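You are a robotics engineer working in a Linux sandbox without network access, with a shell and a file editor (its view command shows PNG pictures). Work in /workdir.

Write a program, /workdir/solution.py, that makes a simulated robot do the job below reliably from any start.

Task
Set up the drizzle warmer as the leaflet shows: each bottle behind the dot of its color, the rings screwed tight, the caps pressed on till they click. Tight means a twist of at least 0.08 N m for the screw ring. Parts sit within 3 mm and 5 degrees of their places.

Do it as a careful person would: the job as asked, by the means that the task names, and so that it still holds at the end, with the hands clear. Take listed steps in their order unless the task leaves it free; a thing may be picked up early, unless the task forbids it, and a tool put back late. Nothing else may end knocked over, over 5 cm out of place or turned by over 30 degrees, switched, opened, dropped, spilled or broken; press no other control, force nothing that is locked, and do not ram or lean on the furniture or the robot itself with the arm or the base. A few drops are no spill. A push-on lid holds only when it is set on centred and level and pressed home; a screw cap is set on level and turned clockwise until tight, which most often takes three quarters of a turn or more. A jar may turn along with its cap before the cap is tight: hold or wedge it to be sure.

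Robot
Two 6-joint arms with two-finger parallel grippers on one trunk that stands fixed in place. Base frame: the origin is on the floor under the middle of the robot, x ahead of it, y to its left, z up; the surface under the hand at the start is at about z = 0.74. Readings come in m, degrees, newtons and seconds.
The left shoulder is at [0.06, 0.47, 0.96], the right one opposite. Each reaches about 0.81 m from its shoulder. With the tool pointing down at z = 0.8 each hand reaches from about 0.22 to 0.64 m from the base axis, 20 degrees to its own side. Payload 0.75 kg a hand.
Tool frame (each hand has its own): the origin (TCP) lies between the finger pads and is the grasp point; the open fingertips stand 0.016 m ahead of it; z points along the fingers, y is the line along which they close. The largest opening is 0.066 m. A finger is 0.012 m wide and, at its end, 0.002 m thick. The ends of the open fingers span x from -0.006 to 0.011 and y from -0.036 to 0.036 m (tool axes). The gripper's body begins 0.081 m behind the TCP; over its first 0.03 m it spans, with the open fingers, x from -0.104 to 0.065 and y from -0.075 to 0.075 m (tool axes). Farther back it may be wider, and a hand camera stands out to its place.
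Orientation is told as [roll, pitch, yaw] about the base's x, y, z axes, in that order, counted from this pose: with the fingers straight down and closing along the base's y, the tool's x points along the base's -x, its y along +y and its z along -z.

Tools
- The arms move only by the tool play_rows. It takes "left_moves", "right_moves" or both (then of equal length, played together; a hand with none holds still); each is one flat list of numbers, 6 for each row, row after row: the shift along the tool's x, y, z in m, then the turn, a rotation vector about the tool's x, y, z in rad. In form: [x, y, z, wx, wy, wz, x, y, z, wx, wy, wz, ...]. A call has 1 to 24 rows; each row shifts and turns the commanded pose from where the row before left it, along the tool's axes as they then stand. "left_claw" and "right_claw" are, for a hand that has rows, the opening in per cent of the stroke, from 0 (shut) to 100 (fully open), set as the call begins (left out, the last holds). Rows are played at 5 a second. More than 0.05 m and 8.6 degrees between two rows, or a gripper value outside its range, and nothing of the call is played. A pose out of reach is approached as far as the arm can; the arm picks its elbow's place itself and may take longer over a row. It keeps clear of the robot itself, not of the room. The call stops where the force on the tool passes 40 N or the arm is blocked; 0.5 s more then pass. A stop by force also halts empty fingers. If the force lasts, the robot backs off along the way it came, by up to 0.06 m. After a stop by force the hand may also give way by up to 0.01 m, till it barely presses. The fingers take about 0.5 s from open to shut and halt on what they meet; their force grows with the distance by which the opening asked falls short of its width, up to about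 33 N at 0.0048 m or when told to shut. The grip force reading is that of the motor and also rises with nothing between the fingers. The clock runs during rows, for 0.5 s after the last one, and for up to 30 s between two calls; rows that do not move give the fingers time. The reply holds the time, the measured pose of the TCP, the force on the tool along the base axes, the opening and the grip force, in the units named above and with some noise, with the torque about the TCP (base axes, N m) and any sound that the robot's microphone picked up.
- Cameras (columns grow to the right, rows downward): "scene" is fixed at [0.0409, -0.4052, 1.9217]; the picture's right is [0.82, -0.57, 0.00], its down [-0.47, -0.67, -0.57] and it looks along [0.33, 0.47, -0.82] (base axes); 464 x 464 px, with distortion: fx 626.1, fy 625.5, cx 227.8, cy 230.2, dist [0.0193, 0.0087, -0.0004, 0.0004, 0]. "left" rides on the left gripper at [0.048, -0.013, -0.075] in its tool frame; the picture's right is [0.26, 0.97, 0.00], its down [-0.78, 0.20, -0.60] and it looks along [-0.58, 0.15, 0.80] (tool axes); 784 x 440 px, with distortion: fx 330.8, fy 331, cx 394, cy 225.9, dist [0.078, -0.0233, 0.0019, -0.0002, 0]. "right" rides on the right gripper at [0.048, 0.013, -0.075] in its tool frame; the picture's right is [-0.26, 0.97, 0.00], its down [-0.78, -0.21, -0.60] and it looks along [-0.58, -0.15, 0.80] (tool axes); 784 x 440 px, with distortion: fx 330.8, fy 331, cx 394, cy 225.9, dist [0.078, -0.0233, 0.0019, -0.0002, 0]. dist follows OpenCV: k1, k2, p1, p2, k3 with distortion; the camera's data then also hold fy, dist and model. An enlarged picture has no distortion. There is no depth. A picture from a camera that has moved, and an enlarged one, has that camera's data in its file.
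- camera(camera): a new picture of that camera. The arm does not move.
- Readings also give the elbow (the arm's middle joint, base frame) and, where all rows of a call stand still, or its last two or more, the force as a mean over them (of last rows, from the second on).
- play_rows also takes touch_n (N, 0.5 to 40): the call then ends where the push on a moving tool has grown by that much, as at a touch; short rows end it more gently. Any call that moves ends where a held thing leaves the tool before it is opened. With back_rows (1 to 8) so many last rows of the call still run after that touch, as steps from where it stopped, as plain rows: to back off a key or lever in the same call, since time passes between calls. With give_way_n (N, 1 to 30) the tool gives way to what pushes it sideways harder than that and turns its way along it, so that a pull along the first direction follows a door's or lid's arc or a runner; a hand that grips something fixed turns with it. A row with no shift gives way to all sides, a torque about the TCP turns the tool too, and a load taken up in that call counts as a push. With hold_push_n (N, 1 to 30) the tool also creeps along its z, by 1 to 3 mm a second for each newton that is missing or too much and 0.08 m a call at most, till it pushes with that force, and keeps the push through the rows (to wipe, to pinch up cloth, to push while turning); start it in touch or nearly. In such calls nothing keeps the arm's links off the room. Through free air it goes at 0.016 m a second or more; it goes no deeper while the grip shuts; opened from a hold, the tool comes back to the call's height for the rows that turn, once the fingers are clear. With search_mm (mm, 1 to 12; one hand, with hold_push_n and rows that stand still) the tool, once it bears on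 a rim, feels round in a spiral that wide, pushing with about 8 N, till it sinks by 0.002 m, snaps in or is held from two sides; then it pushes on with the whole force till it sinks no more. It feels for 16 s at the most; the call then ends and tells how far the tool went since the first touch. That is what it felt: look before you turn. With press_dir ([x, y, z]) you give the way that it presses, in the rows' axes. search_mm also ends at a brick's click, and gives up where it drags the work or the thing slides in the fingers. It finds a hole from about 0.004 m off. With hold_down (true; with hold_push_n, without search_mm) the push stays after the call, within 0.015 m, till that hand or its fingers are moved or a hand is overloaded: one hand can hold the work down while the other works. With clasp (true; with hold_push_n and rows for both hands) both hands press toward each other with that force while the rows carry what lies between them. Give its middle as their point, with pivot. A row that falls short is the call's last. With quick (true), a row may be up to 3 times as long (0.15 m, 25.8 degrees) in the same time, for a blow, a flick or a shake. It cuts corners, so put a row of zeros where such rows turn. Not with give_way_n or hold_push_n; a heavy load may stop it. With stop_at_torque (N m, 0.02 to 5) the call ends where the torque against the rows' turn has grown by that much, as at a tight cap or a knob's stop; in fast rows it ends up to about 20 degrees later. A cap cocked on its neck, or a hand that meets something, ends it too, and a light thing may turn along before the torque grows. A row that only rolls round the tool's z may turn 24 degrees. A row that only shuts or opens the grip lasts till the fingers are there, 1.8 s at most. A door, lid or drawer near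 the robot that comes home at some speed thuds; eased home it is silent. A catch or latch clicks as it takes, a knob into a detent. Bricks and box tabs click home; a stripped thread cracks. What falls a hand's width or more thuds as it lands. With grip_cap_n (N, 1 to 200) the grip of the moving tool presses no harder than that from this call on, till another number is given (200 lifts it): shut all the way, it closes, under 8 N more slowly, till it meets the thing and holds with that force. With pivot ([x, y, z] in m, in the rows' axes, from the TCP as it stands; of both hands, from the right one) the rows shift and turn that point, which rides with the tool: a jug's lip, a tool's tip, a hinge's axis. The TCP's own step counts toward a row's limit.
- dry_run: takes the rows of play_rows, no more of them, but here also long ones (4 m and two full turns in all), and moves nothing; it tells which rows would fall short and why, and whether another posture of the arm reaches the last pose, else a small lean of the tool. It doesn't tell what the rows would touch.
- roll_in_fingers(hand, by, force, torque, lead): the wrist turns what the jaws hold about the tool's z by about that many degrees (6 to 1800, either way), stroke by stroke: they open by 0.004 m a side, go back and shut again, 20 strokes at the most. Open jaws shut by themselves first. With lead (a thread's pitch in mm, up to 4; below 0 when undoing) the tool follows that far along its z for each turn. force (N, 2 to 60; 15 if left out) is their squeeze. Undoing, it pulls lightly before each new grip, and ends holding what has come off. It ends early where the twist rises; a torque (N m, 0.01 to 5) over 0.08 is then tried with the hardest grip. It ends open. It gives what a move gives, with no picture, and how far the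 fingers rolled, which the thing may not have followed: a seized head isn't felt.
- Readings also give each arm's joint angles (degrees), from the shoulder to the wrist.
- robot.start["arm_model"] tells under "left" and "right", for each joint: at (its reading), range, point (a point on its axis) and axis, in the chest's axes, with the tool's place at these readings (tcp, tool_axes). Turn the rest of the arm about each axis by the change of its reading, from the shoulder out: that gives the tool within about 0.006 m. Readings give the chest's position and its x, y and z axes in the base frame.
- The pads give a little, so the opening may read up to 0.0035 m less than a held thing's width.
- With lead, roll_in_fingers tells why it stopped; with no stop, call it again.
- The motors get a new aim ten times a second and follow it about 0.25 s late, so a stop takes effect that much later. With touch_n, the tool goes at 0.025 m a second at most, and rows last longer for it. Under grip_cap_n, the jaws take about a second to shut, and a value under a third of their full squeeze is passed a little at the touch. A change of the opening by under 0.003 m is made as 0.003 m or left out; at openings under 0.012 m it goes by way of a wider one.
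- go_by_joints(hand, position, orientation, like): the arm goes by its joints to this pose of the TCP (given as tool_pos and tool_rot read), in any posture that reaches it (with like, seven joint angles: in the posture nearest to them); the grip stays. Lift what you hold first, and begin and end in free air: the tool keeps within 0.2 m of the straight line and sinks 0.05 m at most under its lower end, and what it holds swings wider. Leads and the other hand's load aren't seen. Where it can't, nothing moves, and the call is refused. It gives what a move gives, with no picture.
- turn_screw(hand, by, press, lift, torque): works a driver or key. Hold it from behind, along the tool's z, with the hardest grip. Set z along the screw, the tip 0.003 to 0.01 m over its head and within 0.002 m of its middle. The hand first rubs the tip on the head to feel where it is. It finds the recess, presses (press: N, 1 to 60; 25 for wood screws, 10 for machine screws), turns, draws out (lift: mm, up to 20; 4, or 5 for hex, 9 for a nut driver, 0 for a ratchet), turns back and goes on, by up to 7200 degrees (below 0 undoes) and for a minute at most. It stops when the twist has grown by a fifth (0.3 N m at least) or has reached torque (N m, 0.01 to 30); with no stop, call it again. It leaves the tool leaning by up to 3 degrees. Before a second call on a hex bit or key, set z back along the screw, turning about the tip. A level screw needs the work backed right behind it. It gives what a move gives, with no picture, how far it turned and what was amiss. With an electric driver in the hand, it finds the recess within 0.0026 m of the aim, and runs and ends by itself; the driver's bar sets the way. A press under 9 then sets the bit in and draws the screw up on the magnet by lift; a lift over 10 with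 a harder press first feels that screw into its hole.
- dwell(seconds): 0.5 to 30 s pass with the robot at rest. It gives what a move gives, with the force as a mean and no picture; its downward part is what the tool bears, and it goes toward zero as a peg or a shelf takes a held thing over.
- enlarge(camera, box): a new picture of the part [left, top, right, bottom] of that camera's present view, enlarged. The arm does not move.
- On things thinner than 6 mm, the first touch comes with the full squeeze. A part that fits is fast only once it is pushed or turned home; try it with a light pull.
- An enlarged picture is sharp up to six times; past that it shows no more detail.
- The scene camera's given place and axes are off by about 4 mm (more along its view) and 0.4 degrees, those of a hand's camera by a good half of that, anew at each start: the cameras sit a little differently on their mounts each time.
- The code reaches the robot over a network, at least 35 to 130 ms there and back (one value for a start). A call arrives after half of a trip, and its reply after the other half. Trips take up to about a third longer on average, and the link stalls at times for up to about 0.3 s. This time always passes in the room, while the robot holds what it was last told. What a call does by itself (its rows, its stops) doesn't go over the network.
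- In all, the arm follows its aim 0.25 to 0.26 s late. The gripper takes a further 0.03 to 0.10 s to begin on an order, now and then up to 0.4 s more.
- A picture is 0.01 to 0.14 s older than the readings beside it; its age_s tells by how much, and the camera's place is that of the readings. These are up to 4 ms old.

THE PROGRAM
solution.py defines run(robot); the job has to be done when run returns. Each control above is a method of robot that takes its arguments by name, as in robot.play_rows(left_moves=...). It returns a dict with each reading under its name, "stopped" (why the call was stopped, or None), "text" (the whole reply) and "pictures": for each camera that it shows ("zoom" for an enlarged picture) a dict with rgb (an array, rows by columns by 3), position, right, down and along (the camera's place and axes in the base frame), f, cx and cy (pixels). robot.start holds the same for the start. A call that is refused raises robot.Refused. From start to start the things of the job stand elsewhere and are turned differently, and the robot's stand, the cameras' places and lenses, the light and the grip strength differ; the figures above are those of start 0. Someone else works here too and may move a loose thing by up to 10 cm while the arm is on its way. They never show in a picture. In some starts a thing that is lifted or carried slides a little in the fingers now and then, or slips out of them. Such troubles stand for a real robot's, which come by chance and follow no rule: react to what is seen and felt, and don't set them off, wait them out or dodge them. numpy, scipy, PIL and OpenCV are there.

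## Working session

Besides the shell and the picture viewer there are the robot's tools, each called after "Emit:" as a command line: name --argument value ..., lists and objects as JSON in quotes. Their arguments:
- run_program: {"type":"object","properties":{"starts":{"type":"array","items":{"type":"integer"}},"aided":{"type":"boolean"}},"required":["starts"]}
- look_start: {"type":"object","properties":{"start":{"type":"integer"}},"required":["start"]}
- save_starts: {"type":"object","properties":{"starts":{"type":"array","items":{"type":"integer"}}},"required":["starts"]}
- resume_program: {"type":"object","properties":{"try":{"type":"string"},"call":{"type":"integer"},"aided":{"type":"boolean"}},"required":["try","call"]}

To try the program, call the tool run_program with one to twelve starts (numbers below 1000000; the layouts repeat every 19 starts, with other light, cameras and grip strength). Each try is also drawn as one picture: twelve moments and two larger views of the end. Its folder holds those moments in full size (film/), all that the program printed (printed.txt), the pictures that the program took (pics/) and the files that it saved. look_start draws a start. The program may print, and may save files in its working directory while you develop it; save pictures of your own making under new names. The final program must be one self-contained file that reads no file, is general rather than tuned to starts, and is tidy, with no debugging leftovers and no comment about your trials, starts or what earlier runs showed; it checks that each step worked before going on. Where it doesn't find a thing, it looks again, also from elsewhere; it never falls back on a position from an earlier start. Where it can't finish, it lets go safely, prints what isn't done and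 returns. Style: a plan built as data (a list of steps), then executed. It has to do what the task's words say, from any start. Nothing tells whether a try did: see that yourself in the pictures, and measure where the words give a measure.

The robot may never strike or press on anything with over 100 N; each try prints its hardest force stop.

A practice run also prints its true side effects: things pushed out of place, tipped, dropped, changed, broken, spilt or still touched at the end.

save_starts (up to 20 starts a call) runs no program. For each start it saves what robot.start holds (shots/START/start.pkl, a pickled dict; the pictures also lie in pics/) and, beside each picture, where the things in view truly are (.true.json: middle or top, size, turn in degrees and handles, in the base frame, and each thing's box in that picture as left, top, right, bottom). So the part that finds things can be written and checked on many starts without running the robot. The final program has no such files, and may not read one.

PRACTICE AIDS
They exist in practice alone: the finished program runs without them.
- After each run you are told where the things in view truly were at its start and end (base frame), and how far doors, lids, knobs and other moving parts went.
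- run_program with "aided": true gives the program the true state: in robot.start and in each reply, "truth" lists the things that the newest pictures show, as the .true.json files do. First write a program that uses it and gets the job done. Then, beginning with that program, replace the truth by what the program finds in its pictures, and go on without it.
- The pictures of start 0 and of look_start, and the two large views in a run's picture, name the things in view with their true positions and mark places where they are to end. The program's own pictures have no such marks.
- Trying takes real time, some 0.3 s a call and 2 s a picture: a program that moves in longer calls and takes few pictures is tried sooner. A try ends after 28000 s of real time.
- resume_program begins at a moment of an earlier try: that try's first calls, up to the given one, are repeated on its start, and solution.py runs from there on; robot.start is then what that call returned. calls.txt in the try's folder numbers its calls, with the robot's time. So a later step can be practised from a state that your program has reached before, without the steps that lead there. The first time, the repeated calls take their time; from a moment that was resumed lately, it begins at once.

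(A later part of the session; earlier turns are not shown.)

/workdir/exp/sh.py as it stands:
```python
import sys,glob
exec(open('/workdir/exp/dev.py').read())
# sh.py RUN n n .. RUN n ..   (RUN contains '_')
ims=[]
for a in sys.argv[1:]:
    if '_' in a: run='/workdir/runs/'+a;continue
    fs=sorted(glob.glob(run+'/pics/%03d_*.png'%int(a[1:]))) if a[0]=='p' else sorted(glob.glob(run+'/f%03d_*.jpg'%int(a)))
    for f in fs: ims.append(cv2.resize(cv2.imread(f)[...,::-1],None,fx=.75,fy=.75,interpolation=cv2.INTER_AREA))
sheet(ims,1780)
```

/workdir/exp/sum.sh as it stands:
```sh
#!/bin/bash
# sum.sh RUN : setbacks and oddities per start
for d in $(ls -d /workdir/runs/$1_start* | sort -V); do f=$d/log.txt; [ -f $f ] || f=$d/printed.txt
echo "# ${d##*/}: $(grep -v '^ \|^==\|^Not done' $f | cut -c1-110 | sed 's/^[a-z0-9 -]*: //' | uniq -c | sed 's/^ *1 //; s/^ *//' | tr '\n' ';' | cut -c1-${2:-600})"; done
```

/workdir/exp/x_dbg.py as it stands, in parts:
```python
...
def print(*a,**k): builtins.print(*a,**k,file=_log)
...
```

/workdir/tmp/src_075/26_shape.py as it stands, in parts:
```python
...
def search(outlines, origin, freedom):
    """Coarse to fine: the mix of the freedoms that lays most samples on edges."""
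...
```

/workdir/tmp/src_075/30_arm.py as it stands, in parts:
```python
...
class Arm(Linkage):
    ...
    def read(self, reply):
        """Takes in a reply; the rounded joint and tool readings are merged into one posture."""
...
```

Emit:
run_program --starts '[399,414,132,401]' --aided true

```text
start 399: the program ran to its end; ended at 657 s after 552 calls; force stops 0; side effects: none; picture: runs/077_start399/film.png
truly, at the start (base frame, m): drizzle warmer middle [0.534, 0.28, 0.765], turned -90.0 degrees; warmer liner middle [0.406, 0.298, 0.763], turned 91.0 degrees; warmer cover middle [0.308, 0.291, 0.746], turned -91.0 degrees; pink candy bottle middle [0.397, 0.502, 0.795], turned -53.0 degrees; piping nozzle middle [0.581, -0.103, 0.756], turned -163.0 degrees; white candy bottle middle [0.336, 0.449, 0.795], turned 175.0 degrees; piping nozzle middle [0.366, -0.089, 0.756], turned -1.0 degrees; chocolate bottle middle [0.438, 0.562, 0.795], turned -93.0 degrees; piping nozzle middle [0.635, 0.34, 0.756], turned 118.0 degrees; blue candy bottle middle [0.306, 0.578, 0.795], turned -100.0 degrees; piping nozzle middle [0.311, 0.139, 0.756], turned 145.0 degrees; candy thermometer middle [0.43, 0.65, 0.749], turned 52.0 degrees; screw ring middle [0.393, 0.077, 0.747], turned -114.0 degrees; tip cap middle [0.414, -0.004, 0.749], turned -55.0 degrees; screw ring middle [0.389, 0.142, 0.747], turned -68.0 degrees; tip cap middle [0.295, -0.022, 0.749], turned -92.0 degrees
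truly, at the end (base frame, m): drizzle warmer middle [0.532, 0.28, 0.765], turned -90.0 degrees; warmer liner middle [0.546, 0.279, 0.779], turned 90.0 degrees; warmer cover middle [0.546, 0.279, 0.8], turned -90.0 degrees; pink candy bottle middle [0.546, 0.363, 0.815], turned -90.0 degrees; piping nozzle middle [0.581, -0.103, 0.756], turned -163.0 degrees; white candy bottle middle [0.546, 0.307, 0.815], turned -180.0 degrees; piping nozzle middle [0.366, -0.089, 0.756], turned -1.0 degrees; chocolate bottle middle [0.546, 0.251, 0.815], turned -87.0 degrees; piping nozzle middle [0.635, 0.34, 0.756], turned 118.0 degrees; blue candy bottle middle [0.545, 0.195, 0.815], turned -179.0 degrees; piping nozzle middle [0.311, 0.139, 0.756], turned 145.0 degrees; candy thermometer middle [0.43, 0.65, 0.749], turned 52.0 degrees; screw ring middle [0.393, 0.077, 0.747], turned -114.0 degrees; tip cap middle [0.414, -0.004, 0.749], turned -55.0 degrees; screw ring middle [0.389, 0.142, 0.747], turned -68.0 degrees; tip cap middle [0.295, -0.022, 0.749], turned -92.0 degrees
The warmer is set up.

start 414: the program ran to its end; ended at 769 s after 642 calls; force stops 0; side effects: none; picture: runs/077_start414/film.png
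truly, at the start (base frame, m): drizzle warmer middle [0.62, 0.199, 0.765], turned -80.0 degrees; warmer liner middle [0.477, 0.127, 0.763], turned -80.0 degrees; warmer cover middle [0.386, 0.117, 0.746], turned -90.0 degrees; pink candy bottle middle [0.494, 0.369, 0.795], turned -79.0 degrees; piping nozzle middle [0.572, -0.194, 0.756], turned 138.0 degrees; white candy bottle middle [0.342, 0.339, 0.795], turned -23.0 degrees; piping nozzle middle [0.586, -0.04, 0.756], turned -52.0 degrees; chocolate bottle middle [0.494, 0.519, 0.795], turned -119.0 degrees; piping nozzle middle [0.394, -0.032, 0.756], turned 96.0 degrees; blue candy bottle middle [0.36, 0.478, 0.795], turned -52.0 degrees; piping nozzle middle [0.363, -0.21, 0.756], turned 8.0 degrees; candy thermometer middle [0.688, 0.469, 0.749], turned 65.0 degrees; screw ring middle [0.371, -0.1, 0.747], turned -68.0 degrees; tip cap middle [0.456, -0.112, 0.749], turned -89.0 degrees; screw ring middle [0.455, -0.059, 0.747], turned -97.0 degrees; tip cap middle [0.498, -0.208, 0.749], turned -101.0 degrees
truly, at the end (base frame, m): drizzle warmer middle [0.62, 0.199, 0.765], turned -80.0 degrees; warmer liner middle [0.634, 0.201, 0.779], turned -80.0 degrees; warmer cover middle [0.634, 0.2, 0.8], turned -80.0 degrees; pink candy bottle middle [0.62, 0.283, 0.815], turned -80.0 degrees; piping nozzle middle [0.572, -0.194, 0.756], turned 138.0 degrees; white candy bottle middle [0.629, 0.228, 0.815], turned -80.0 degrees; piping nozzle middle [0.586, -0.04, 0.756], turned -52.0 degrees; chocolate bottle middle [0.639, 0.172, 0.815], turned -169.0 degrees; piping nozzle middle [0.394, -0.032, 0.756], turned 96.0 degrees; blue candy bottle middle [0.648, 0.118, 0.815], turned -170.0 degrees; piping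 nozzle middle [0.363, -0.21, 0.756], turned 8.0 degrees; candy thermometer middle [0.688, 0.469, 0.749], turned 65.0 degrees; screw ring middle [0.371, -0.1, 0.747], turned -68.0 degrees; tip cap middle [0.456, -0.112, 0.749], turned -89.0 degrees; screw ring middle [0.455, -0.059, 0.747], turned -97.0 degrees; tip cap middle [0.498, -0.208, 0.749], turned -101.0 degrees
The warmer is set up.

start 132: the program ran to its end; ended at 620 s after 543 calls; force stops 0; side effects: none; picture: runs/077_start132/film.png
truly, at the start (base frame, m): drizzle warmer middle [0.524, 0.22, 0.765], turned -94.0 degrees; warmer liner middle [0.403, 0.234, 0.763], turned -92.0 degrees; warmer cover middle [0.308, 0.229, 0.746], turned -88.0 degrees; pink candy bottle middle [0.447, 0.409, 0.795], turned 87.0 degrees; piping nozzle middle [0.372, 0.023, 0.756], turned -7.0 degrees; white candy bottle middle [0.377, 0.419, 0.795], turned -94.0 degrees; piping nozzle middle [0.589, -0.051, 0.756], turned -97.0 degrees; chocolate bottle middle [0.437, 0.485, 0.795], turned -98.0 degrees; piping nozzle middle [0.341, -0.153, 0.756], turned -136.0 degrees; blue candy bottle middle [0.39, 0.567, 0.795], turned -112.0 degrees; piping nozzle middle [0.43, 0.017, 0.756], turned -31.0 degrees; candy thermometer middle [0.299, 0.434, 0.749], turned -168.0 degrees; screw ring middle [0.318, 0.001, 0.747], turned -91.0 degrees; tip cap middle [0.324, -0.067, 0.749], turned -118.0 degrees; screw ring middle [0.416, -0.041, 0.747], turned -82.0 degrees; tip cap middle [0.514, -0.132, 0.749], turned -88.0 degrees
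truly, at the end (base frame, m): drizzle warmer middle [0.524, 0.22, 0.765], turned -94.0 degrees; warmer liner middle [0.538, 0.219, 0.779], turned -94.0 degrees; warmer cover middle [0.537, 0.219, 0.8], turned -94.0 degrees; pink candy bottle middle [0.544, 0.303, 0.815], turned 86.0 degrees; piping nozzle middle [0.372, 0.023, 0.756], turned -7.0 degrees; white candy bottle middle [0.54, 0.247, 0.815], turned -94.0 degrees; piping nozzle middle [0.589, -0.051, 0.756], turned -97.0 degrees; chocolate bottle middle [0.535, 0.191, 0.815], turned -94.0 degrees; piping nozzle middle [0.341, -0.153, 0.756], turned -136.0 degrees; blue candy bottle middle [0.53, 0.135, 0.815], turned 171.0 degrees; piping nozzle middle [0.43, 0.017, 0.756], turned -31.0 degrees; candy thermometer middle [0.299, 0.434, 0.749], turned -168.0 degrees; screw ring middle [0.318, 0.001, 0.747], turned -91.0 degrees; tip cap middle [0.324, -0.067, 0.749], turned -118.0 degrees; screw ring middle [0.416, -0.041, 0.747], turned -82.0 degrees; tip cap middle [0.514, -0.132, 0.749], turned -88.0 degrees
The warmer is set up.

start 401: the program ran to its end; ended at 800 s after 651 calls; force stops 0; side effects: none; picture: runs/077_start401/film.png
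truly, at the start (base frame, m): drizzle warmer middle [0.611, 0.173, 0.765], turned -103.0 degrees; warmer liner middle [0.474, 0.207, 0.763], turned -93.0 degrees; warmer cover middle [0.361, 0.216, 0.746], turned -84.0 degrees; pink candy bottle middle [0.512, 0.404, 0.795], turned -82.0 degrees; piping nozzle middle [0.544, -0.175, 0.756], turned 97.0 degrees; white candy bottle middle [0.416, 0.409, 0.795], turned -77.0 degrees; piping nozzle middle [0.329, -0.038, 0.756], turned 142.0 degrees; chocolate bottle middle [0.457, 0.471, 0.795], turned -85.0 degrees; piping nozzle middle [0.443, 0.052, 0.756], turned -176.0 degrees; blue candy bottle middle [0.338, 0.392, 0.795], turned -88.0 degrees; piping nozzle middle [0.652, -0.077, 0.756], turned -81.0 degrees; candy thermometer middle [0.43, 0.535, 0.749], turned -72.0 degrees; screw ring middle [0.357, 0.022, 0.747], turned -79.0 degrees; tip cap middle [0.486, -0.209, 0.749], turned -74.0 degrees; screw ring middle [0.414, -0.035, 0.747], turned -79.0 degrees; tip cap middle [0.448, -0.17, 0.749], turned -90.0 degrees
truly, at the end (base frame, m): drizzle warmer middle [0.612, 0.174, 0.765], turned -103.0 degrees; warmer liner middle [0.626, 0.17, 0.779], turned -103.0 degrees; warmer cover middle [0.626, 0.169, 0.8], turned -103.0 degrees; pink candy bottle middle [0.645, 0.251, 0.815], turned -103.0 degrees; piping nozzle middle [0.544, -0.175, 0.756], turned 97.0 degrees; white candy bottle middle [0.632, 0.197, 0.815], turned -103.0 degrees; piping nozzle middle [0.329, -0.038, 0.756], turned 142.0 degrees; chocolate bottle middle [0.619, 0.142, 0.815], turned -103.0 degrees; piping nozzle middle [0.443, 0.052, 0.756], turned -176.0 degrees; blue candy bottle middle [0.607, 0.086, 0.815], turned 166.0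 degrees; piping nozzle middle [0.652, -0.077, 0.756], turned -81.0 degrees; candy thermometer middle [0.43, 0.535, 0.749], turned -72.0 degrees; screw ring middle [0.357, 0.022, 0.747], turned -79.0 degrees; tip cap middle [0.486, -0.209, 0.749], turned -74.0 degrees; screw ring middle [0.414, -0.035, 0.747], turned -79.0 degrees; tip cap middle [0.448, -0.17, 0.749], turned -90.0 degrees
The warmer is set up.
```

```bash
cd /workdir; bash exp/sum.sh 077; python exp/odd.py 077; grep -h -A4 regripped runs/077*/log.txt | grep -v '^==\|^--\|  take' | cut -c1-110; grep -h -A9 "does not sit" runs/077_start132/log.txt | cut -c1-120; grep -h "sightings\|inspect bottle" runs/077*/log.txt | cut -c1-130
```

```text
# 077_start132: 4 the bottle slid down between the fingers;the bottle does not sit as it should;The warmer is set up.;calls 543 clock 619.6 real 711;
# 077_start399: 4 the bottle slid down between the fingers;the bottle does not sit as it should;The warmer is set up.;calls 552 clock 657.4 real 802;
# 077_start401: the liner does not sit as it should;3 the bottle slid down between the fingers;the bottle slipped out of the fingers;the bottle does not sit as it should;The warmer is set up.;calls 651 clock 799.8 real 798;
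# 077_start414: 4 the bottle slid down between the fingers;the bottle does not sit as it should;bottle 3 does not go into its hole;The warmer is set up.;calls 642 clock 768.6 real 969;
# start132 3:f9 check_hold cover 0.47 [0,3,-3] [2,0,0]; 3:f10 check_hold cover 0.89 [0,0,-9] [0,0,0]; 3:tip_in#2; 8:yaw -5.0 of -94.1
# start399 3:f9 check_hold cover 0.69 [0,0,-4] [-1,0,0]; 3:tip_in#2; 7:yaw 3.3 of -89.8
# start401 2:f5 check_hold liner 0.78 [2,-1,0] [-2,-6,0]; 2:tip_in#2; 2:f13 sightings liner 0.42 [-2,0,-1] [1,3,0]; 2:f16 sightings liner 0.42 [-3,1,0] [1,3,0]; 8:! 338 left stopped in row 3 (left hand): the held thing left; 5:f30 sightings bottle 0.00 [0,0,0] [0,0,0]; 5:f31 sightings bottle 0.00 [0,0,0] [0,0,0]; 6:f40 check_hold bottle 0.67 [4,-1,-1] [0,-1,0]
# start414 7:f37 check_hold bottle 0.45 [-13,5,0] [3,7,0]; 7:f38 check_hold bottle 0.47 [-13,5,1] [3,7,0]; 7:tip_in#2; 7:f40 check_hold bottle 0.41 [-12,5,0] [3,7,0]; 7:f41 check_hold bottle 0.41 [-12,5,0] [3,7,0]; 7:tip_in#3; 7:f43 check_hold bottle 0.58 [-11,5,0] [3,6,0]; 7:f44 check_hold bottle 0.44 [-13,6,-2] [4,8,0]; 7:tip_in#4
    regripped 14.3
    opening 14.3
bottle behind dot 1: the bottle slid down between the fingers
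    f15 check_hold bottle sup 0.77 sh 0.89 d [-0.5  0.3  0.7] [-0.1 -0.2  0.6]
    regripped 14.3
    opening 14.3
bottle behind dot 2: the bottle slid down between the fingers
    f17 check_hold bottle sup 0.76 sh 0.87 d [ 1.6 -0.0 -0.0] [-0.0 -0.6  0.1]
    regripped 14.5
    opening 14.5
bottle behind dot 3: the bottle slid down between the fingers
    f19 check_hold bottle sup 0.73 sh 0.91 d [ 1.5 -2.1 -1.1] [-1.1 -0.6 -0.4]
    regripped 14.5
    opening 14.5
bottle behind dot 4: the bottle slid down between the fingers
    f21 check_hold bottle sup 0.77 sh 0.93 d [-0.8  0.2 -1.5] [ 0.3  0.0 -0.4]
    regripped 14.4
    opening 14.4
bottle behind dot 1: the bottle slid down between the fingers
    f14 check_hold bottle sup 0.77 sh 0.87 d [ 0.3  2.4  0.7] [ 1.0  0.1 -0.8]
    regripped 14.4
    opening 14.4
bottle behind dot 2: the bottle slid down between the fingers
    f16 check_hold bottle sup 0.76 sh 0.89 d [ 2.0 -0.5 -2.8] [-0.2 -0.8 -0.1]
    regripped 14.5
    opening 14.5
bottle behind dot 3: the bottle slid down between the fingers
    f18 check_hold bottle sup 0.77 sh 0.86 d [ 1.5 -0.4 -0.1] [-0.2 -0.5  0.2]
    regripped 14.4
    opening 14.4
bottle behind dot 4: the bottle slid down between the fingers
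    f20 check_hold bottle sup 0.75 sh 0.93 d [ 1.6  0.3 -1.2] [ 0.1 -0.9 -0.2]
    regripped 14.4
    opening 14.4
bottle behind dot 1: the bottle slid down between the fingers
    f24 check_hold bottle sup 0.74 sh 0.83 d [ 2.7  0.8  1.5] [ 0.4 -0.8 -0.6]
    regripped 14.4
    opening 14.4
bottle behind dot 2: the bottle slid down between the fingers
    f26 check_hold bottle sup 0.73 sh 0.73 d [ 1.0 -0.7  0.3] [-0.3 -0.7 -0.6]
    regripped 14.4
    opening 14.4
bottle behind dot 3: the bottle slid down between the fingers
    f28 check_hold bottle sup 0.72 sh 0.78 d [ 0.8 -0.8 -0.0] [-0.3 -0.3  0.1]
    regripped 13.8
    ! 338 left stopped in row 3 (left hand): the held thing left the tool; the commanded pose is now the 
    opening 0.0
bottle behind dot 4: the bottle slipped out of the fingers
    regripped 14.4
    opening 14.4
bottle behind dot 1: the bottle slid down between the fingers
    f12 check_hold bottle sup 0.80 sh 0.83 d [ 2.4 -0.0  1.8] [ 0.2 -0.5 -0.3]
    regripped 14.4
    opening 14.4
bottle behind dot 2: the bottle slid down between the fingers
    f14 check_hold bottle sup 0.79 sh 0.83 d [-0.2 -1.1  0.7] [-0.5  0.1 -0.1]
    regripped 14.4
    opening 14.4
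bottle behind dot 3: the bottle slid down between the fingers
    f16 check_hold bottle sup 0.73 sh 0.75 d [-0.2 -1.9 -1.7] [-0.6 -0.7 -0.4]
    regripped 14.0
    opening 14.0
bottle behind dot 4: the bottle slid down between the fingers
    f18 check_hold bottle sup 0.85 sh 0.63 d [-0.3  1.4 -1.5] [ 0.3  0.2  0.2]
bottle behind dot 2: the bottle does not sit as it should
== 7 bottle behind dot 3 call 408 t 438 cpu 81 mem 249
    find bottle [(0.26, 90)]
    f36 sightings bottle sup 0.52 sh 0.73 d [ 0.4  0.1 -0.4] [-0.3  0.1  0.4]
    find bottle [(0.32, 0)]
  inspect bottle [ 543.9  247.5  814.8] True [ 544.1  247.5  815.1] lean 0
  take bottle left [ 440.9  486.4  794.9] lean 0 pitch 7  cost 0.3 -> seat call 426
    f37 take bottle sup 0.55 sh 0.96 d [-0.2  0.5  0.0] [ 0.0 -0.0  0.2]
    took 21.9 off [ 0.1  0.0 -0.3]
    f38 check_hold bottle sup 0.63 sh 0.91 d [ 2.5 -0.5 -0.7] [-0.5 -0.9 -0.9]
    f36 sightings bottle sup 0.52 sh 0.73 d [ 0.4  0.1 -0.4] [-0.3  0.1  0.4]
  inspect bottle [ 543.9  247.5  814.8] True [ 544.1  247.5  815.1] lean 0
    f35 sightings bottle sup 0.67 sh 0.74 d [ 0.4  0.1 -0.3] [-0.0  0.1 -0.1]
  inspect bottle [ 546.4  309.0  814.7] True [ 546.7  309.1  814.7] lean 0
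    f9 sightings liner sup 0.72 sh 0.99 d [ 0.7 -1.1 -0.8] [-0.0 -0.3  0.2]
    f10 sightings liner sup 0.58 sh 1.00 d [-2.7  1.0  0.3] [ 1.0  2.8  0.1]
    f11 sightings liner sup 0.59 sh 1.00 d [-2.7  1.3 -0.0] [ 1.2  2.8  0.1]
    f12 sightings liner sup 0.69 sh 1.00 d [-0.3  0.9 -0.4] [ 0.2  0.6 -0.0]
    f13 sightings liner sup 0.42 sh 1.00 d [-2.4  0.3 -1.0] [ 0.7  2.8  0.0]
    f14 sightings liner sup 0.72 sh 0.99 d [-0.2 -2.6  0.1] [-0.1 -0.6 -0.1]
    f15 sightings liner sup 0.58 sh 1.00 d [-2.7  1.3  0.2] [ 1.0  2.8  0.1]
    f16 sightings liner sup 0.42 sh 1.00 d [-3.1  0.9  0.2] [ 1.0  3.1  0.1]
    f17 sightings liner sup 0.68 sh 1.00 d [ 0.1 -0.0  0.3] [ 0.2  0.6 -0.4]
    f30 sightings bottle sup 0.00 sh 0.00 d [ 0.0  0.0  0.0] [ 0.0  0.0  0.0]
    f31 sightings bottle sup 0.00 sh 0.00 d [ 0.0  0.0  0.0] [ 0.0  0.0  0.0]
  inspect bottle [ 332.8  392.1  795.0] True [ 363.4  426.1  757.9] lean 90
    f46 sightings bottle sup 0.70 sh 0.73 d [ 2.2 -1.6 -0.2] [-0.1 -0.2 -0.7]
  inspect bottle [ 628.9  197.9  815.4] True [ 628.9  197.9  815.3] lean 0
    f33 sightings bottle sup 0.70 sh 0.72 d [ 0.7  0.6 -0.3] [-0.0  0.0  1.5]
  inspect bottle [ 633.0  222.3  814.9] True [ 632.9  222.6  814.9] lean 0
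```

```bash
cd /workdir && grep -B4 -A48 "f37 check_hold" runs/077_start414/log.txt | cut -c1-130; sed -n '/^== 2/,/^== 3/p' runs/077_start401/log.txt | cut -c1-130; python exp/sh.py 077_start414 36 37 38 39 40 43 077_start401 4 5 8
```

```text
    f35 check_hold bottle sup 0.79 sh 0.81 d [ 1.2 -0.9  0.3] [-0.6 -0.7 -0.1]
    f36 sight cover sup 0.63 sh 0.47 d [-0.2  0.2 -0.0] [ 0.0  0.0 -0.0]
    tip_in [ 3.2 -0.7 -1.5] [-0.2 -1.0 -0.3] F [-16.7   9.3   6.5]
    lower miss [-10.3   2.6 -46.5] F [ 8.0 -4.1 15.9]
    f37 check_hold bottle sup 0.45 sh 0.76 d [-13.1   4.7   0.3] [ 2.7  7.3  0.4]
    f38 check_hold bottle sup 0.47 sh 0.76 d [-13.2   4.8   0.6] [ 2.6  7.2  0.2]
    f39 sight cover sup 0.62 sh 0.40 d [-1.2  1.2  0.0] [ 0.0  0.0 -0.2]
    tip_in [ 2.0 -0.8 -2.3] [-0.1 -0.8 -0.3] F [-12.0   6.3   9.0]
    lower miss [ -9.5   3.7 -45.7] F [ 7.8 -3.6 16.3]
    f40 check_hold bottle sup 0.41 sh 0.74 d [-11.6   4.9   0.4] [ 2.8  6.7  0.3]
    f41 check_hold bottle sup 0.41 sh 0.74 d [-12.1   5.0   0.4] [ 2.9  7.0  0.2]
    f42 sight cover sup 0.59 sh 0.43 d [-0.0 -0.6  0.0] [ 0.0  0.0  0.4]
    tip_in [ 4.0 -0.7 -3.0] [-0.3 -0.9 -0.2] F [-13.1   7.8   6.8]
    lower miss [ -9.9   4.0 -44.8] F [ 2.2 -0.2 12.8]
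    f43 check_hold bottle sup 0.58 sh 0.69 d [-11.0   5.0  -0.5] [ 2.9  6.5  0.1]
    f44 check_hold bottle sup 0.44 sh 0.68 d [-13.2   5.6  -1.9] [ 3.5  8.4  0.3]
    f45 sight cover sup 0.61 sh 0.37 d [-0.2  0.0 -0.1] [ 0.0  0.0  0.2]
    tip_in [ 4.5  0.2  0.1] [ 0.0 -1.3 -0.6] F [-8.3  4.7 11.8]
    lower miss [ -8.1   1.7 -49.0] F [-0.2 -0.3 13.8]
bottle behind dot 3: bottle 3 does not go into its hole
    f46 check_hold bottle sup 0.60 sh 0.69 d [-2.4 -0.8  0.1] [-0.6  1.6  0.2]
== 8 bottle behind dot 4 call 534 t 646 cpu 111 mem 304
  take bottle left [ 363.6  473.4  795.0] lean 0 pitch 38  cost 7.2 -> seat call 534
    f47 take bottle sup 0.83 sh 0.34 d [ 0.4  0.3  0.1] [-0.0  0.0  0.8]
    took 21.8 off [-0.5  0.0  0.1]
    f48 check_hold bottle sup 0.78 sh 0.72 d [ 0.4  0.3 -0.3] [ 0.1 -0.3  0.0]
    f49 sight cover sup 0.89 sh 0.34 d [ 0.7 -0.9  0.1] [ 0.0  0.0 -0.2]
    tip_in [ -1.5   2.6 -16.6] [ 0.5  0.4  0.2] F [-17.3  10.4  -0.2]
    lower miss [-1.7 -0.2  1.6] F [ 2.0 -1.1  3.6]
    lower miss [-3.0  0.7 -1.8] F [-4.4  4.2  5.8]
    f50 look_over bottle sup 0.71 sh 0.72 d [ 2.0 -0.4 -0.3] [-0.0  0.1 -0.1]
    f51 look_over bottle sup 0.78 sh 0.70 d [-0.1 -0.1  0.1] [-0.0 -0.0 -0.5]
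    f52 look_over bottle sup 0.80 sh 0.72 d [ 0.1  0.0 -0.1] [-0.0  0.0 -0.7]
    f53 look_over bottle sup 0.77 sh 0.71 d [-0.3 -0.0 -0.1] [ 0.0  0.0  1.9]
    yaw -0.4 of -80.6
      TRUE blue candy bottle [0.65, 0.117, 0.815] -170.0 0
== 6 bottle behind dot 2 call 585 t 700 cpu 113 mem 303
== 7 bottle behind dot 3 call 585 t 700 cpu 113 mem 178
  take bottle left [ 497.7  513.7  795.1] lean 0 pitch 22  cost 3.9 -> seat call 585
    f54 take bottle sup 0.76 sh 0.63 d [ 2.0 -0.1  0.1] [  0.0   0.0  11.5]
    took 22.6 off [ 0.4  0.0  0.2]
    f55 check_hold bottle sup 0.80 sh 0.82 d [-0.1 -0.0  0.1] [-0.2 -0.2  0.3]
    f56 sight cover sup 0.75 sh 0.39 d [ 0.8 -0.3 -0.1] [ 0.0  0.0 -0.1]
    tip_in [  1.1   0.1 -11.2] [ 0.1 -0.2 -0.3] F [-2.3  1.4  1.5]
    lower miss [ 0.5 -0.2  0.9] F [11.5 -5.9  1.4]
    lower miss [-1.9  0.6 -2.0] F [16.2 -7.3  8.6]
    f57 look_over bottle sup 0.67 sh 0.72 d [ 0.6  0.2 -0.5] [-0.0  0.0  2.0]
    f58 look_over bottle sup 0.78 sh 0.70 d [-0.2 -0.1  0.1] [-0.0 -0.0  0.5]
    f59 look_over bottle sup 0.79 sh 0.72 d [-0.2  0.1  0.3] [-0.0 -0.0 -0.7]
    f60 look_over bottle sup 0.80 sh 0.56 d [ 0.1 -0.3  0.5] [-0.0 -0.0  0.3]
    yaw 2.1 of -80.8
      TRUE chocolate bottle [0.639, 0.172, 0.815] -169.0 0
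The warmer is set up.
== 2 liner into the well call 117 t 161 cpu 77 mem 259
  take liner left [ 469.3  209.1  762.5] lean 0 pitch 15 * cost 7.6 -> seat call 117
    f1 take liner sup 0.96 sh 0.38 d [ 0.0  0.4  0.2] [ 0.0  0.0  0.3]
    took 2.4 off [ 0.5  0.8  3.0]
    f2 check_hold liner sup 0.75 sh 0.22 d [-0.4  0.4  0.9] [-0.4 -0.5  0.2]
    f3 sight warmer sup 0.94 sh 0.22 d [-0.7  0.3  0.2] [ 0.0  0.0  0.1]
    drop miss [ 2.1 -0.2  4.3]
    tip_in [ 2.4  0.2 -3.6] [-0.1 -0.9 -0.5] F [-22.9   8.3   8.5]
    f4 check_hold liner sup 0.61 sh 0.22 d [-1.9  0.3 -1.2] [-0.4 -1.6 -0.0]
    f5 check_hold liner sup 0.78 sh 0.23 d [ 1.6 -0.6 -0.4] [-1.5 -5.6  0.4]
    f6 sight warmer sup 0.96 sh 0.23 d [-0.2  0.6  0.2] [ 0.0  0.0 -0.0]
    tip_in [ -1.2   1.1 -15.3] [ 0.3  0.3 -0.1] F [-14.2   4.4   1.4]
    lower miss [-0.0  0.4  1.2] F [-32.1  10.1   1.4]
    f7 check_hold liner sup 0.78 sh 0.22 d [ 0.9 -0.3  0.6] [ 0.0  0.2  0.1]
    f8 leave_in_well liner sup 0.96 sh 0.40 d [ 0.4 -0.5  3.0] [ 0.8 -0.2 -0.0]
liner into the well: the liner does not sit as it should
== 2 liner into the well call 180 t 232 cpu 79 mem 258
    find liner [(0.36, 0)]
    f9 sightings liner sup 0.72 sh 0.99 d [ 0.7 -1.1 -0.8] [-0.0 -0.3  0.2]
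    f10 sightings liner sup 0.58 sh 1.00 d [-2.7  1.0  0.3] [ 1.0  2.8  0.1]
    f11 sightings liner sup 0.59 sh 1.00 d [-2.7  1.3 -0.0] [ 1.2  2.8  0.1]
    f12 sightings liner sup 0.69 sh 1.00 d [-0.3  0.9 -0.4] [ 0.2  0.6 -0.0]
    f13 sightings liner sup 0.42 sh 1.00 d [-2.4  0.3 -1.0] [ 0.7  2.8  0.0]
    f14 sightings liner sup 0.72 sh 0.99 d [-0.2 -2.6  0.1] [-0.1 -0.6 -0.1]
    f15 sightings liner sup 0.58 sh 1.00 d [-2.7  1.3  0.2] [ 1.0  2.8  0.1]
    f16 sightings liner sup 0.42 sh 1.00 d [-3.1  0.9  0.2] [ 1.0  3.1  0.1]
    f17 sightings liner sup 0.68 sh 1.00 d [ 0.1 -0.0  0.3] [ 0.2  0.6 -0.4]
  inspect liner [ 619.2  172.8  782.2] True [ 619.6  173.8  780.1] lean 1
== 3 cover onto the liner call 195 t 248 cpu 85 mem 294
```

View /workdir/tmp/m1.png

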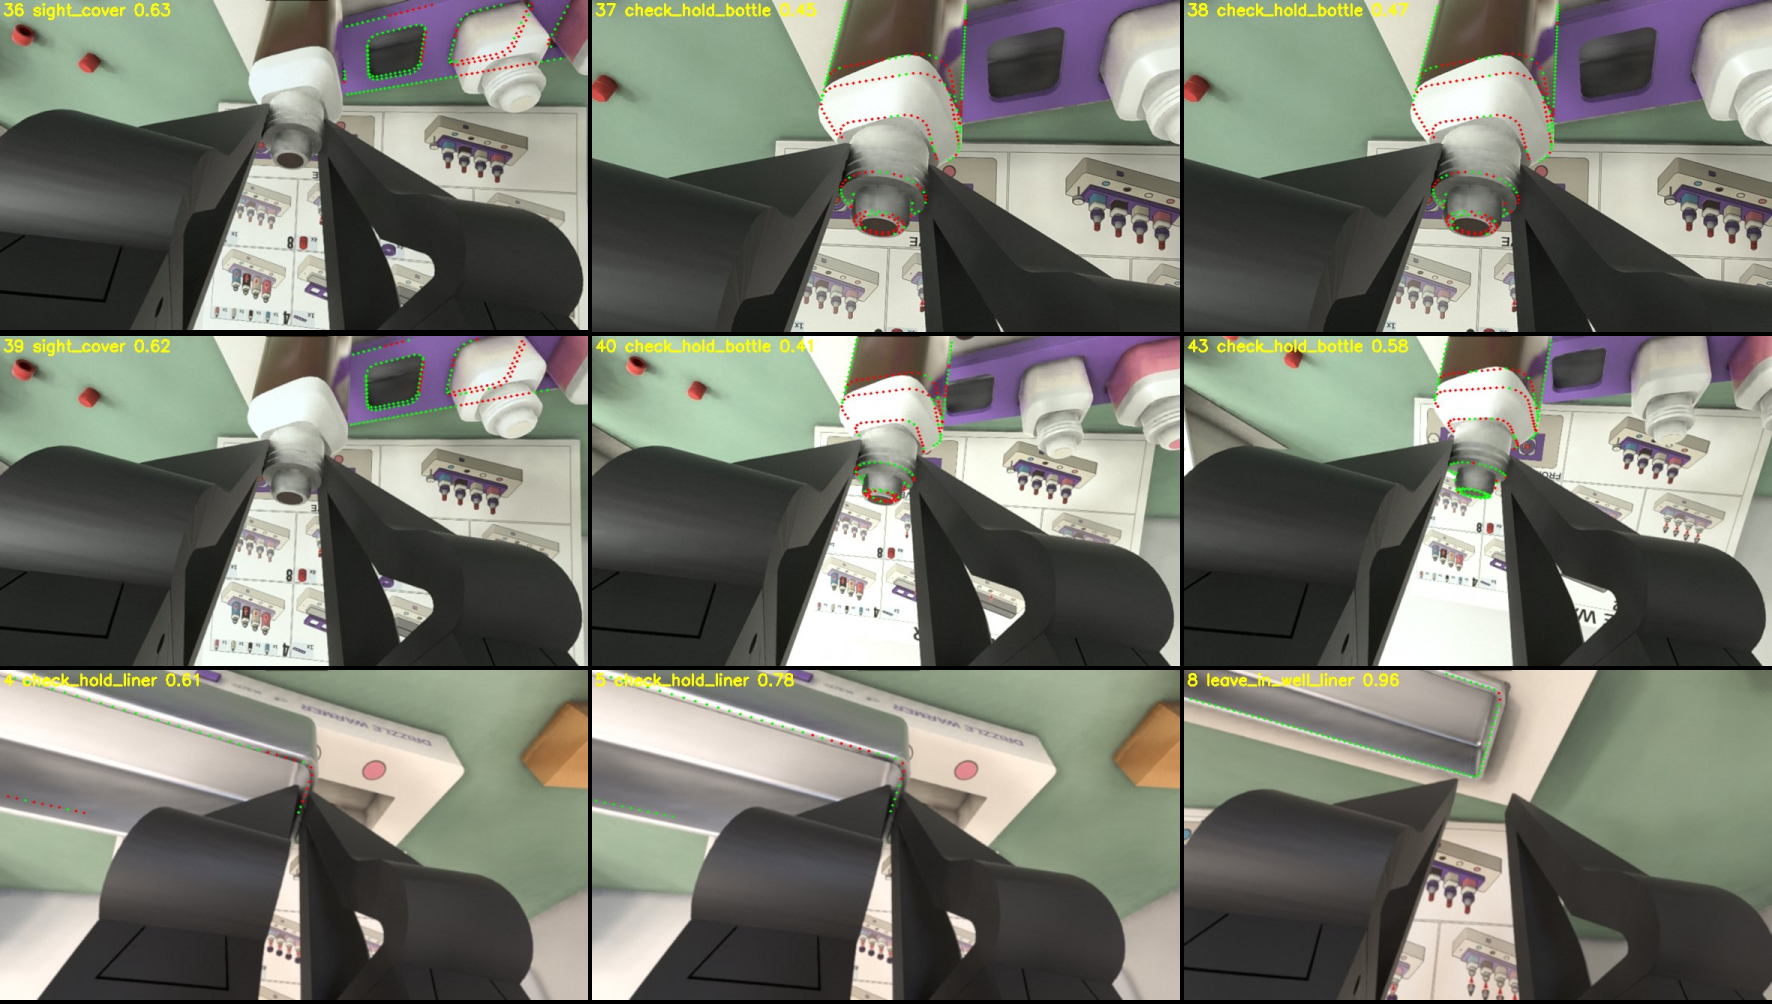

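```bash
cd /workdir && python - <<'E'
import re,glob,numpy as np
n=0;rows=[]
for f in sorted(glob.glob('runs/0[5-7]*/log.txt')):
    L=open(f).read().split('\n');step=''
    for i,l in enumerate(L):
        if l.startswith('=='): step=l
        if 'bottle behind' in step and l.strip().startswith('tip_in'):
            v=[float(x) for x in re.search(r'\[(.*?)\]',l)[1].split()];n+=1
            lows=[]
            for k in L[i+1:i+4]:
                if 'lower miss' in k: lows.append([float(x) for x in re.search(r'\[(.*?)\]',k)[1].split()])
            if v[2]>-7.5 or (lows and lows[-1][2]<-2.5): rows.append((f.split('/')[1],step.split()[1],v,lows))
print(n)
for r in rows: print(*r)
E
```

```text
304
052_start2 9 [-2.3, 2.4, -16.6] [[-1.8, 0.8, -18.1]]
052_start2 9 [0.4, 1.3, -15.2] [[-3.2, 1.7, -19.7]]
052_start2 9 [-1.0, 2.2, -15.8] [[-1.3, 0.8, -18.7]]
055_start20 6 [2.2, -0.4, -2.2] [[-11.6, 5.3, -44.8]]
055_start20 6 [6.4, -2.6, -1.3] [[-14.6, 5.5, -45.3]]
055_start20 6 [3.8, -1.9, -3.9] [[-11.3, 6.1, -43.5]]
055_start20 6 [4.2, -2.4, -2.8] [[-11.5, 6.6, -44.9]]
055_start20 6 [2.7, -0.6, -2.4] [[-3.4, 1.5, -1.6]]
055_start23 5 [1.2, 0.2, -11.5] [[-1.5, 0.5, 0.5], [-3.1, 0.7, -2.6]]
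059_start20 7 [3.5, -1.5, -0.8] [[-0.6, 0.3, -3.5]]
059_start21 6 [3.1, -0.2, -7.0] [[-0.9, -0.6, 2.1], [-2.5, 0.1, -1.7]]
059_start28 8 [1.5, -0.3, -6.8] [[-1.2, 1.4, -2.2]]
059_start30 8 [-0.4, 0.5, -12.6] [[-0.1, 0.0, 1.8], [-3.7, 1.5, -4.1]]
059_start34 7 [2.9, -1.2, -9.1] [[0.9, -0.7, 1.7], [-3.4, 1.6, -3.8]]
059_start36 8 [5.7, -2.5, -0.3] [[-10.4, 5.7, -47.8]]
059_start36 8 [1.8, -1.6, -4.4] [[-1.8, 1.0, -0.0]]
065_start114 5 [-3.4, 1.4, -14.6] [[-2.3, 1.5, 0.3], [-6.6, 2.3, -5.6]]
065_start114 7 [4.3, -0.4, -3.5] [[-1.0, -0.4, -1.0]]
065_start115 5 [-0.9, 0.7, -13.3] [[-0.6, -0.3, 1.9], [-3.9, 1.0, -4.5]]
065_start115 6 [2.0, -0.8, -7.4] [[-0.0, -0.1, 2.6], [-0.7, -0.2, -1.9]]
065_start124 8 [-0.0, 0.9, -13.6] [[-0.6, 1.1, 1.5], [-1.4, 1.1, -2.7]]
065_start131 7 [1.1, -0.1, -11.1] [[-0.5, 0.8, -0.4], [-3.3, 2.5, -4.5]]
068_start136 6 [3.7, -1.3, -0.2] [[-8.9, 4.6, -47.9]]
068_start136 6 [1.8, -1.7, -3.0] [[-0.4, 0.5, -1.7]]
068_start144 7 [2.0, -1.1, -6.9] [[-0.9, 0.1, -10.0]]
068_start144 7 [2.2, -1.2, -5.2] [[-0.7, 0.1, -1.9]]
068_start144 8 [1.3, -1.9, -5.2] [[-1.7, 1.5, -1.7]]
075_start399 7 [12.4, 5.1, 13.0] [[-20.7, -5.9, -60.9]]
075_start399 8 [1.4, -0.1, -7.0] [[-3.4, 2.7, -1.6]]
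075_start400 5 [-2.9, 2.7, -15.3] [[-0.3, 0.0, -0.4], [-5.0, 0.9, -6.3]]
075_start400 8 [1.7, -1.2, -10.1] [[-0.2, -0.2, 0.4], [-2.0, 1.0, -3.2]]
075_start403 7 [-1.0, 0.4, -9.7] [[-0.4, 0.6, 0.9], [-2.2, 1.5, -3.1]]
075_start403 8 [0.5, 0.4, -6.9] [[-0.4, 0.6, -2.2]]
075_start412 6 [3.6, -0.9, -0.7] [[-6.9, 2.3, -47.8]]
075_start414 7 [0.4, 0.9, -18.6] [[-1.7, -0.4, 0.7], [-4.4, 0.7, -5.4]]
075_start414 7 [-2.7, 2.8, -16.0] [[1.8, -2.3, 3.0], [0.2, -1.2, -4.0]]
076_start124 8 [0.5, 0.3, -12.5] [[-0.0, -0.2, 0.4], [-2.1, 1.7, -2.8]]
076_start132 7 [3.4, -1.8, -4.0] [[-0.8, -0.4, -0.2]]
076_start132 8 [3.0, -1.6, -5.1] [[-0.6, 1.5, -2.1]]
076_start414 6 [3.7, -1.0, -2.3] [[-2.1, 0.6, -2.0]]
077_start132 8 [0.7, 0.5, -9.2] [[-0.4, -0.1, 0.8], [-2.8, 1.6, -2.7]]
077_start414 7 [3.2, -0.7, -1.5] [[-10.3, 2.6, -46.5]]
077_start414 7 [2.0, -0.8, -2.3] [[-9.5, 3.7, -45.7]]
077_start414 7 [4.0, -0.7, -3.0] [[-9.9, 4.0, -44.8]]
077_start414 7 [4.5, 0.2, 0.1] [[-8.1, 1.7, -49.0]]
```

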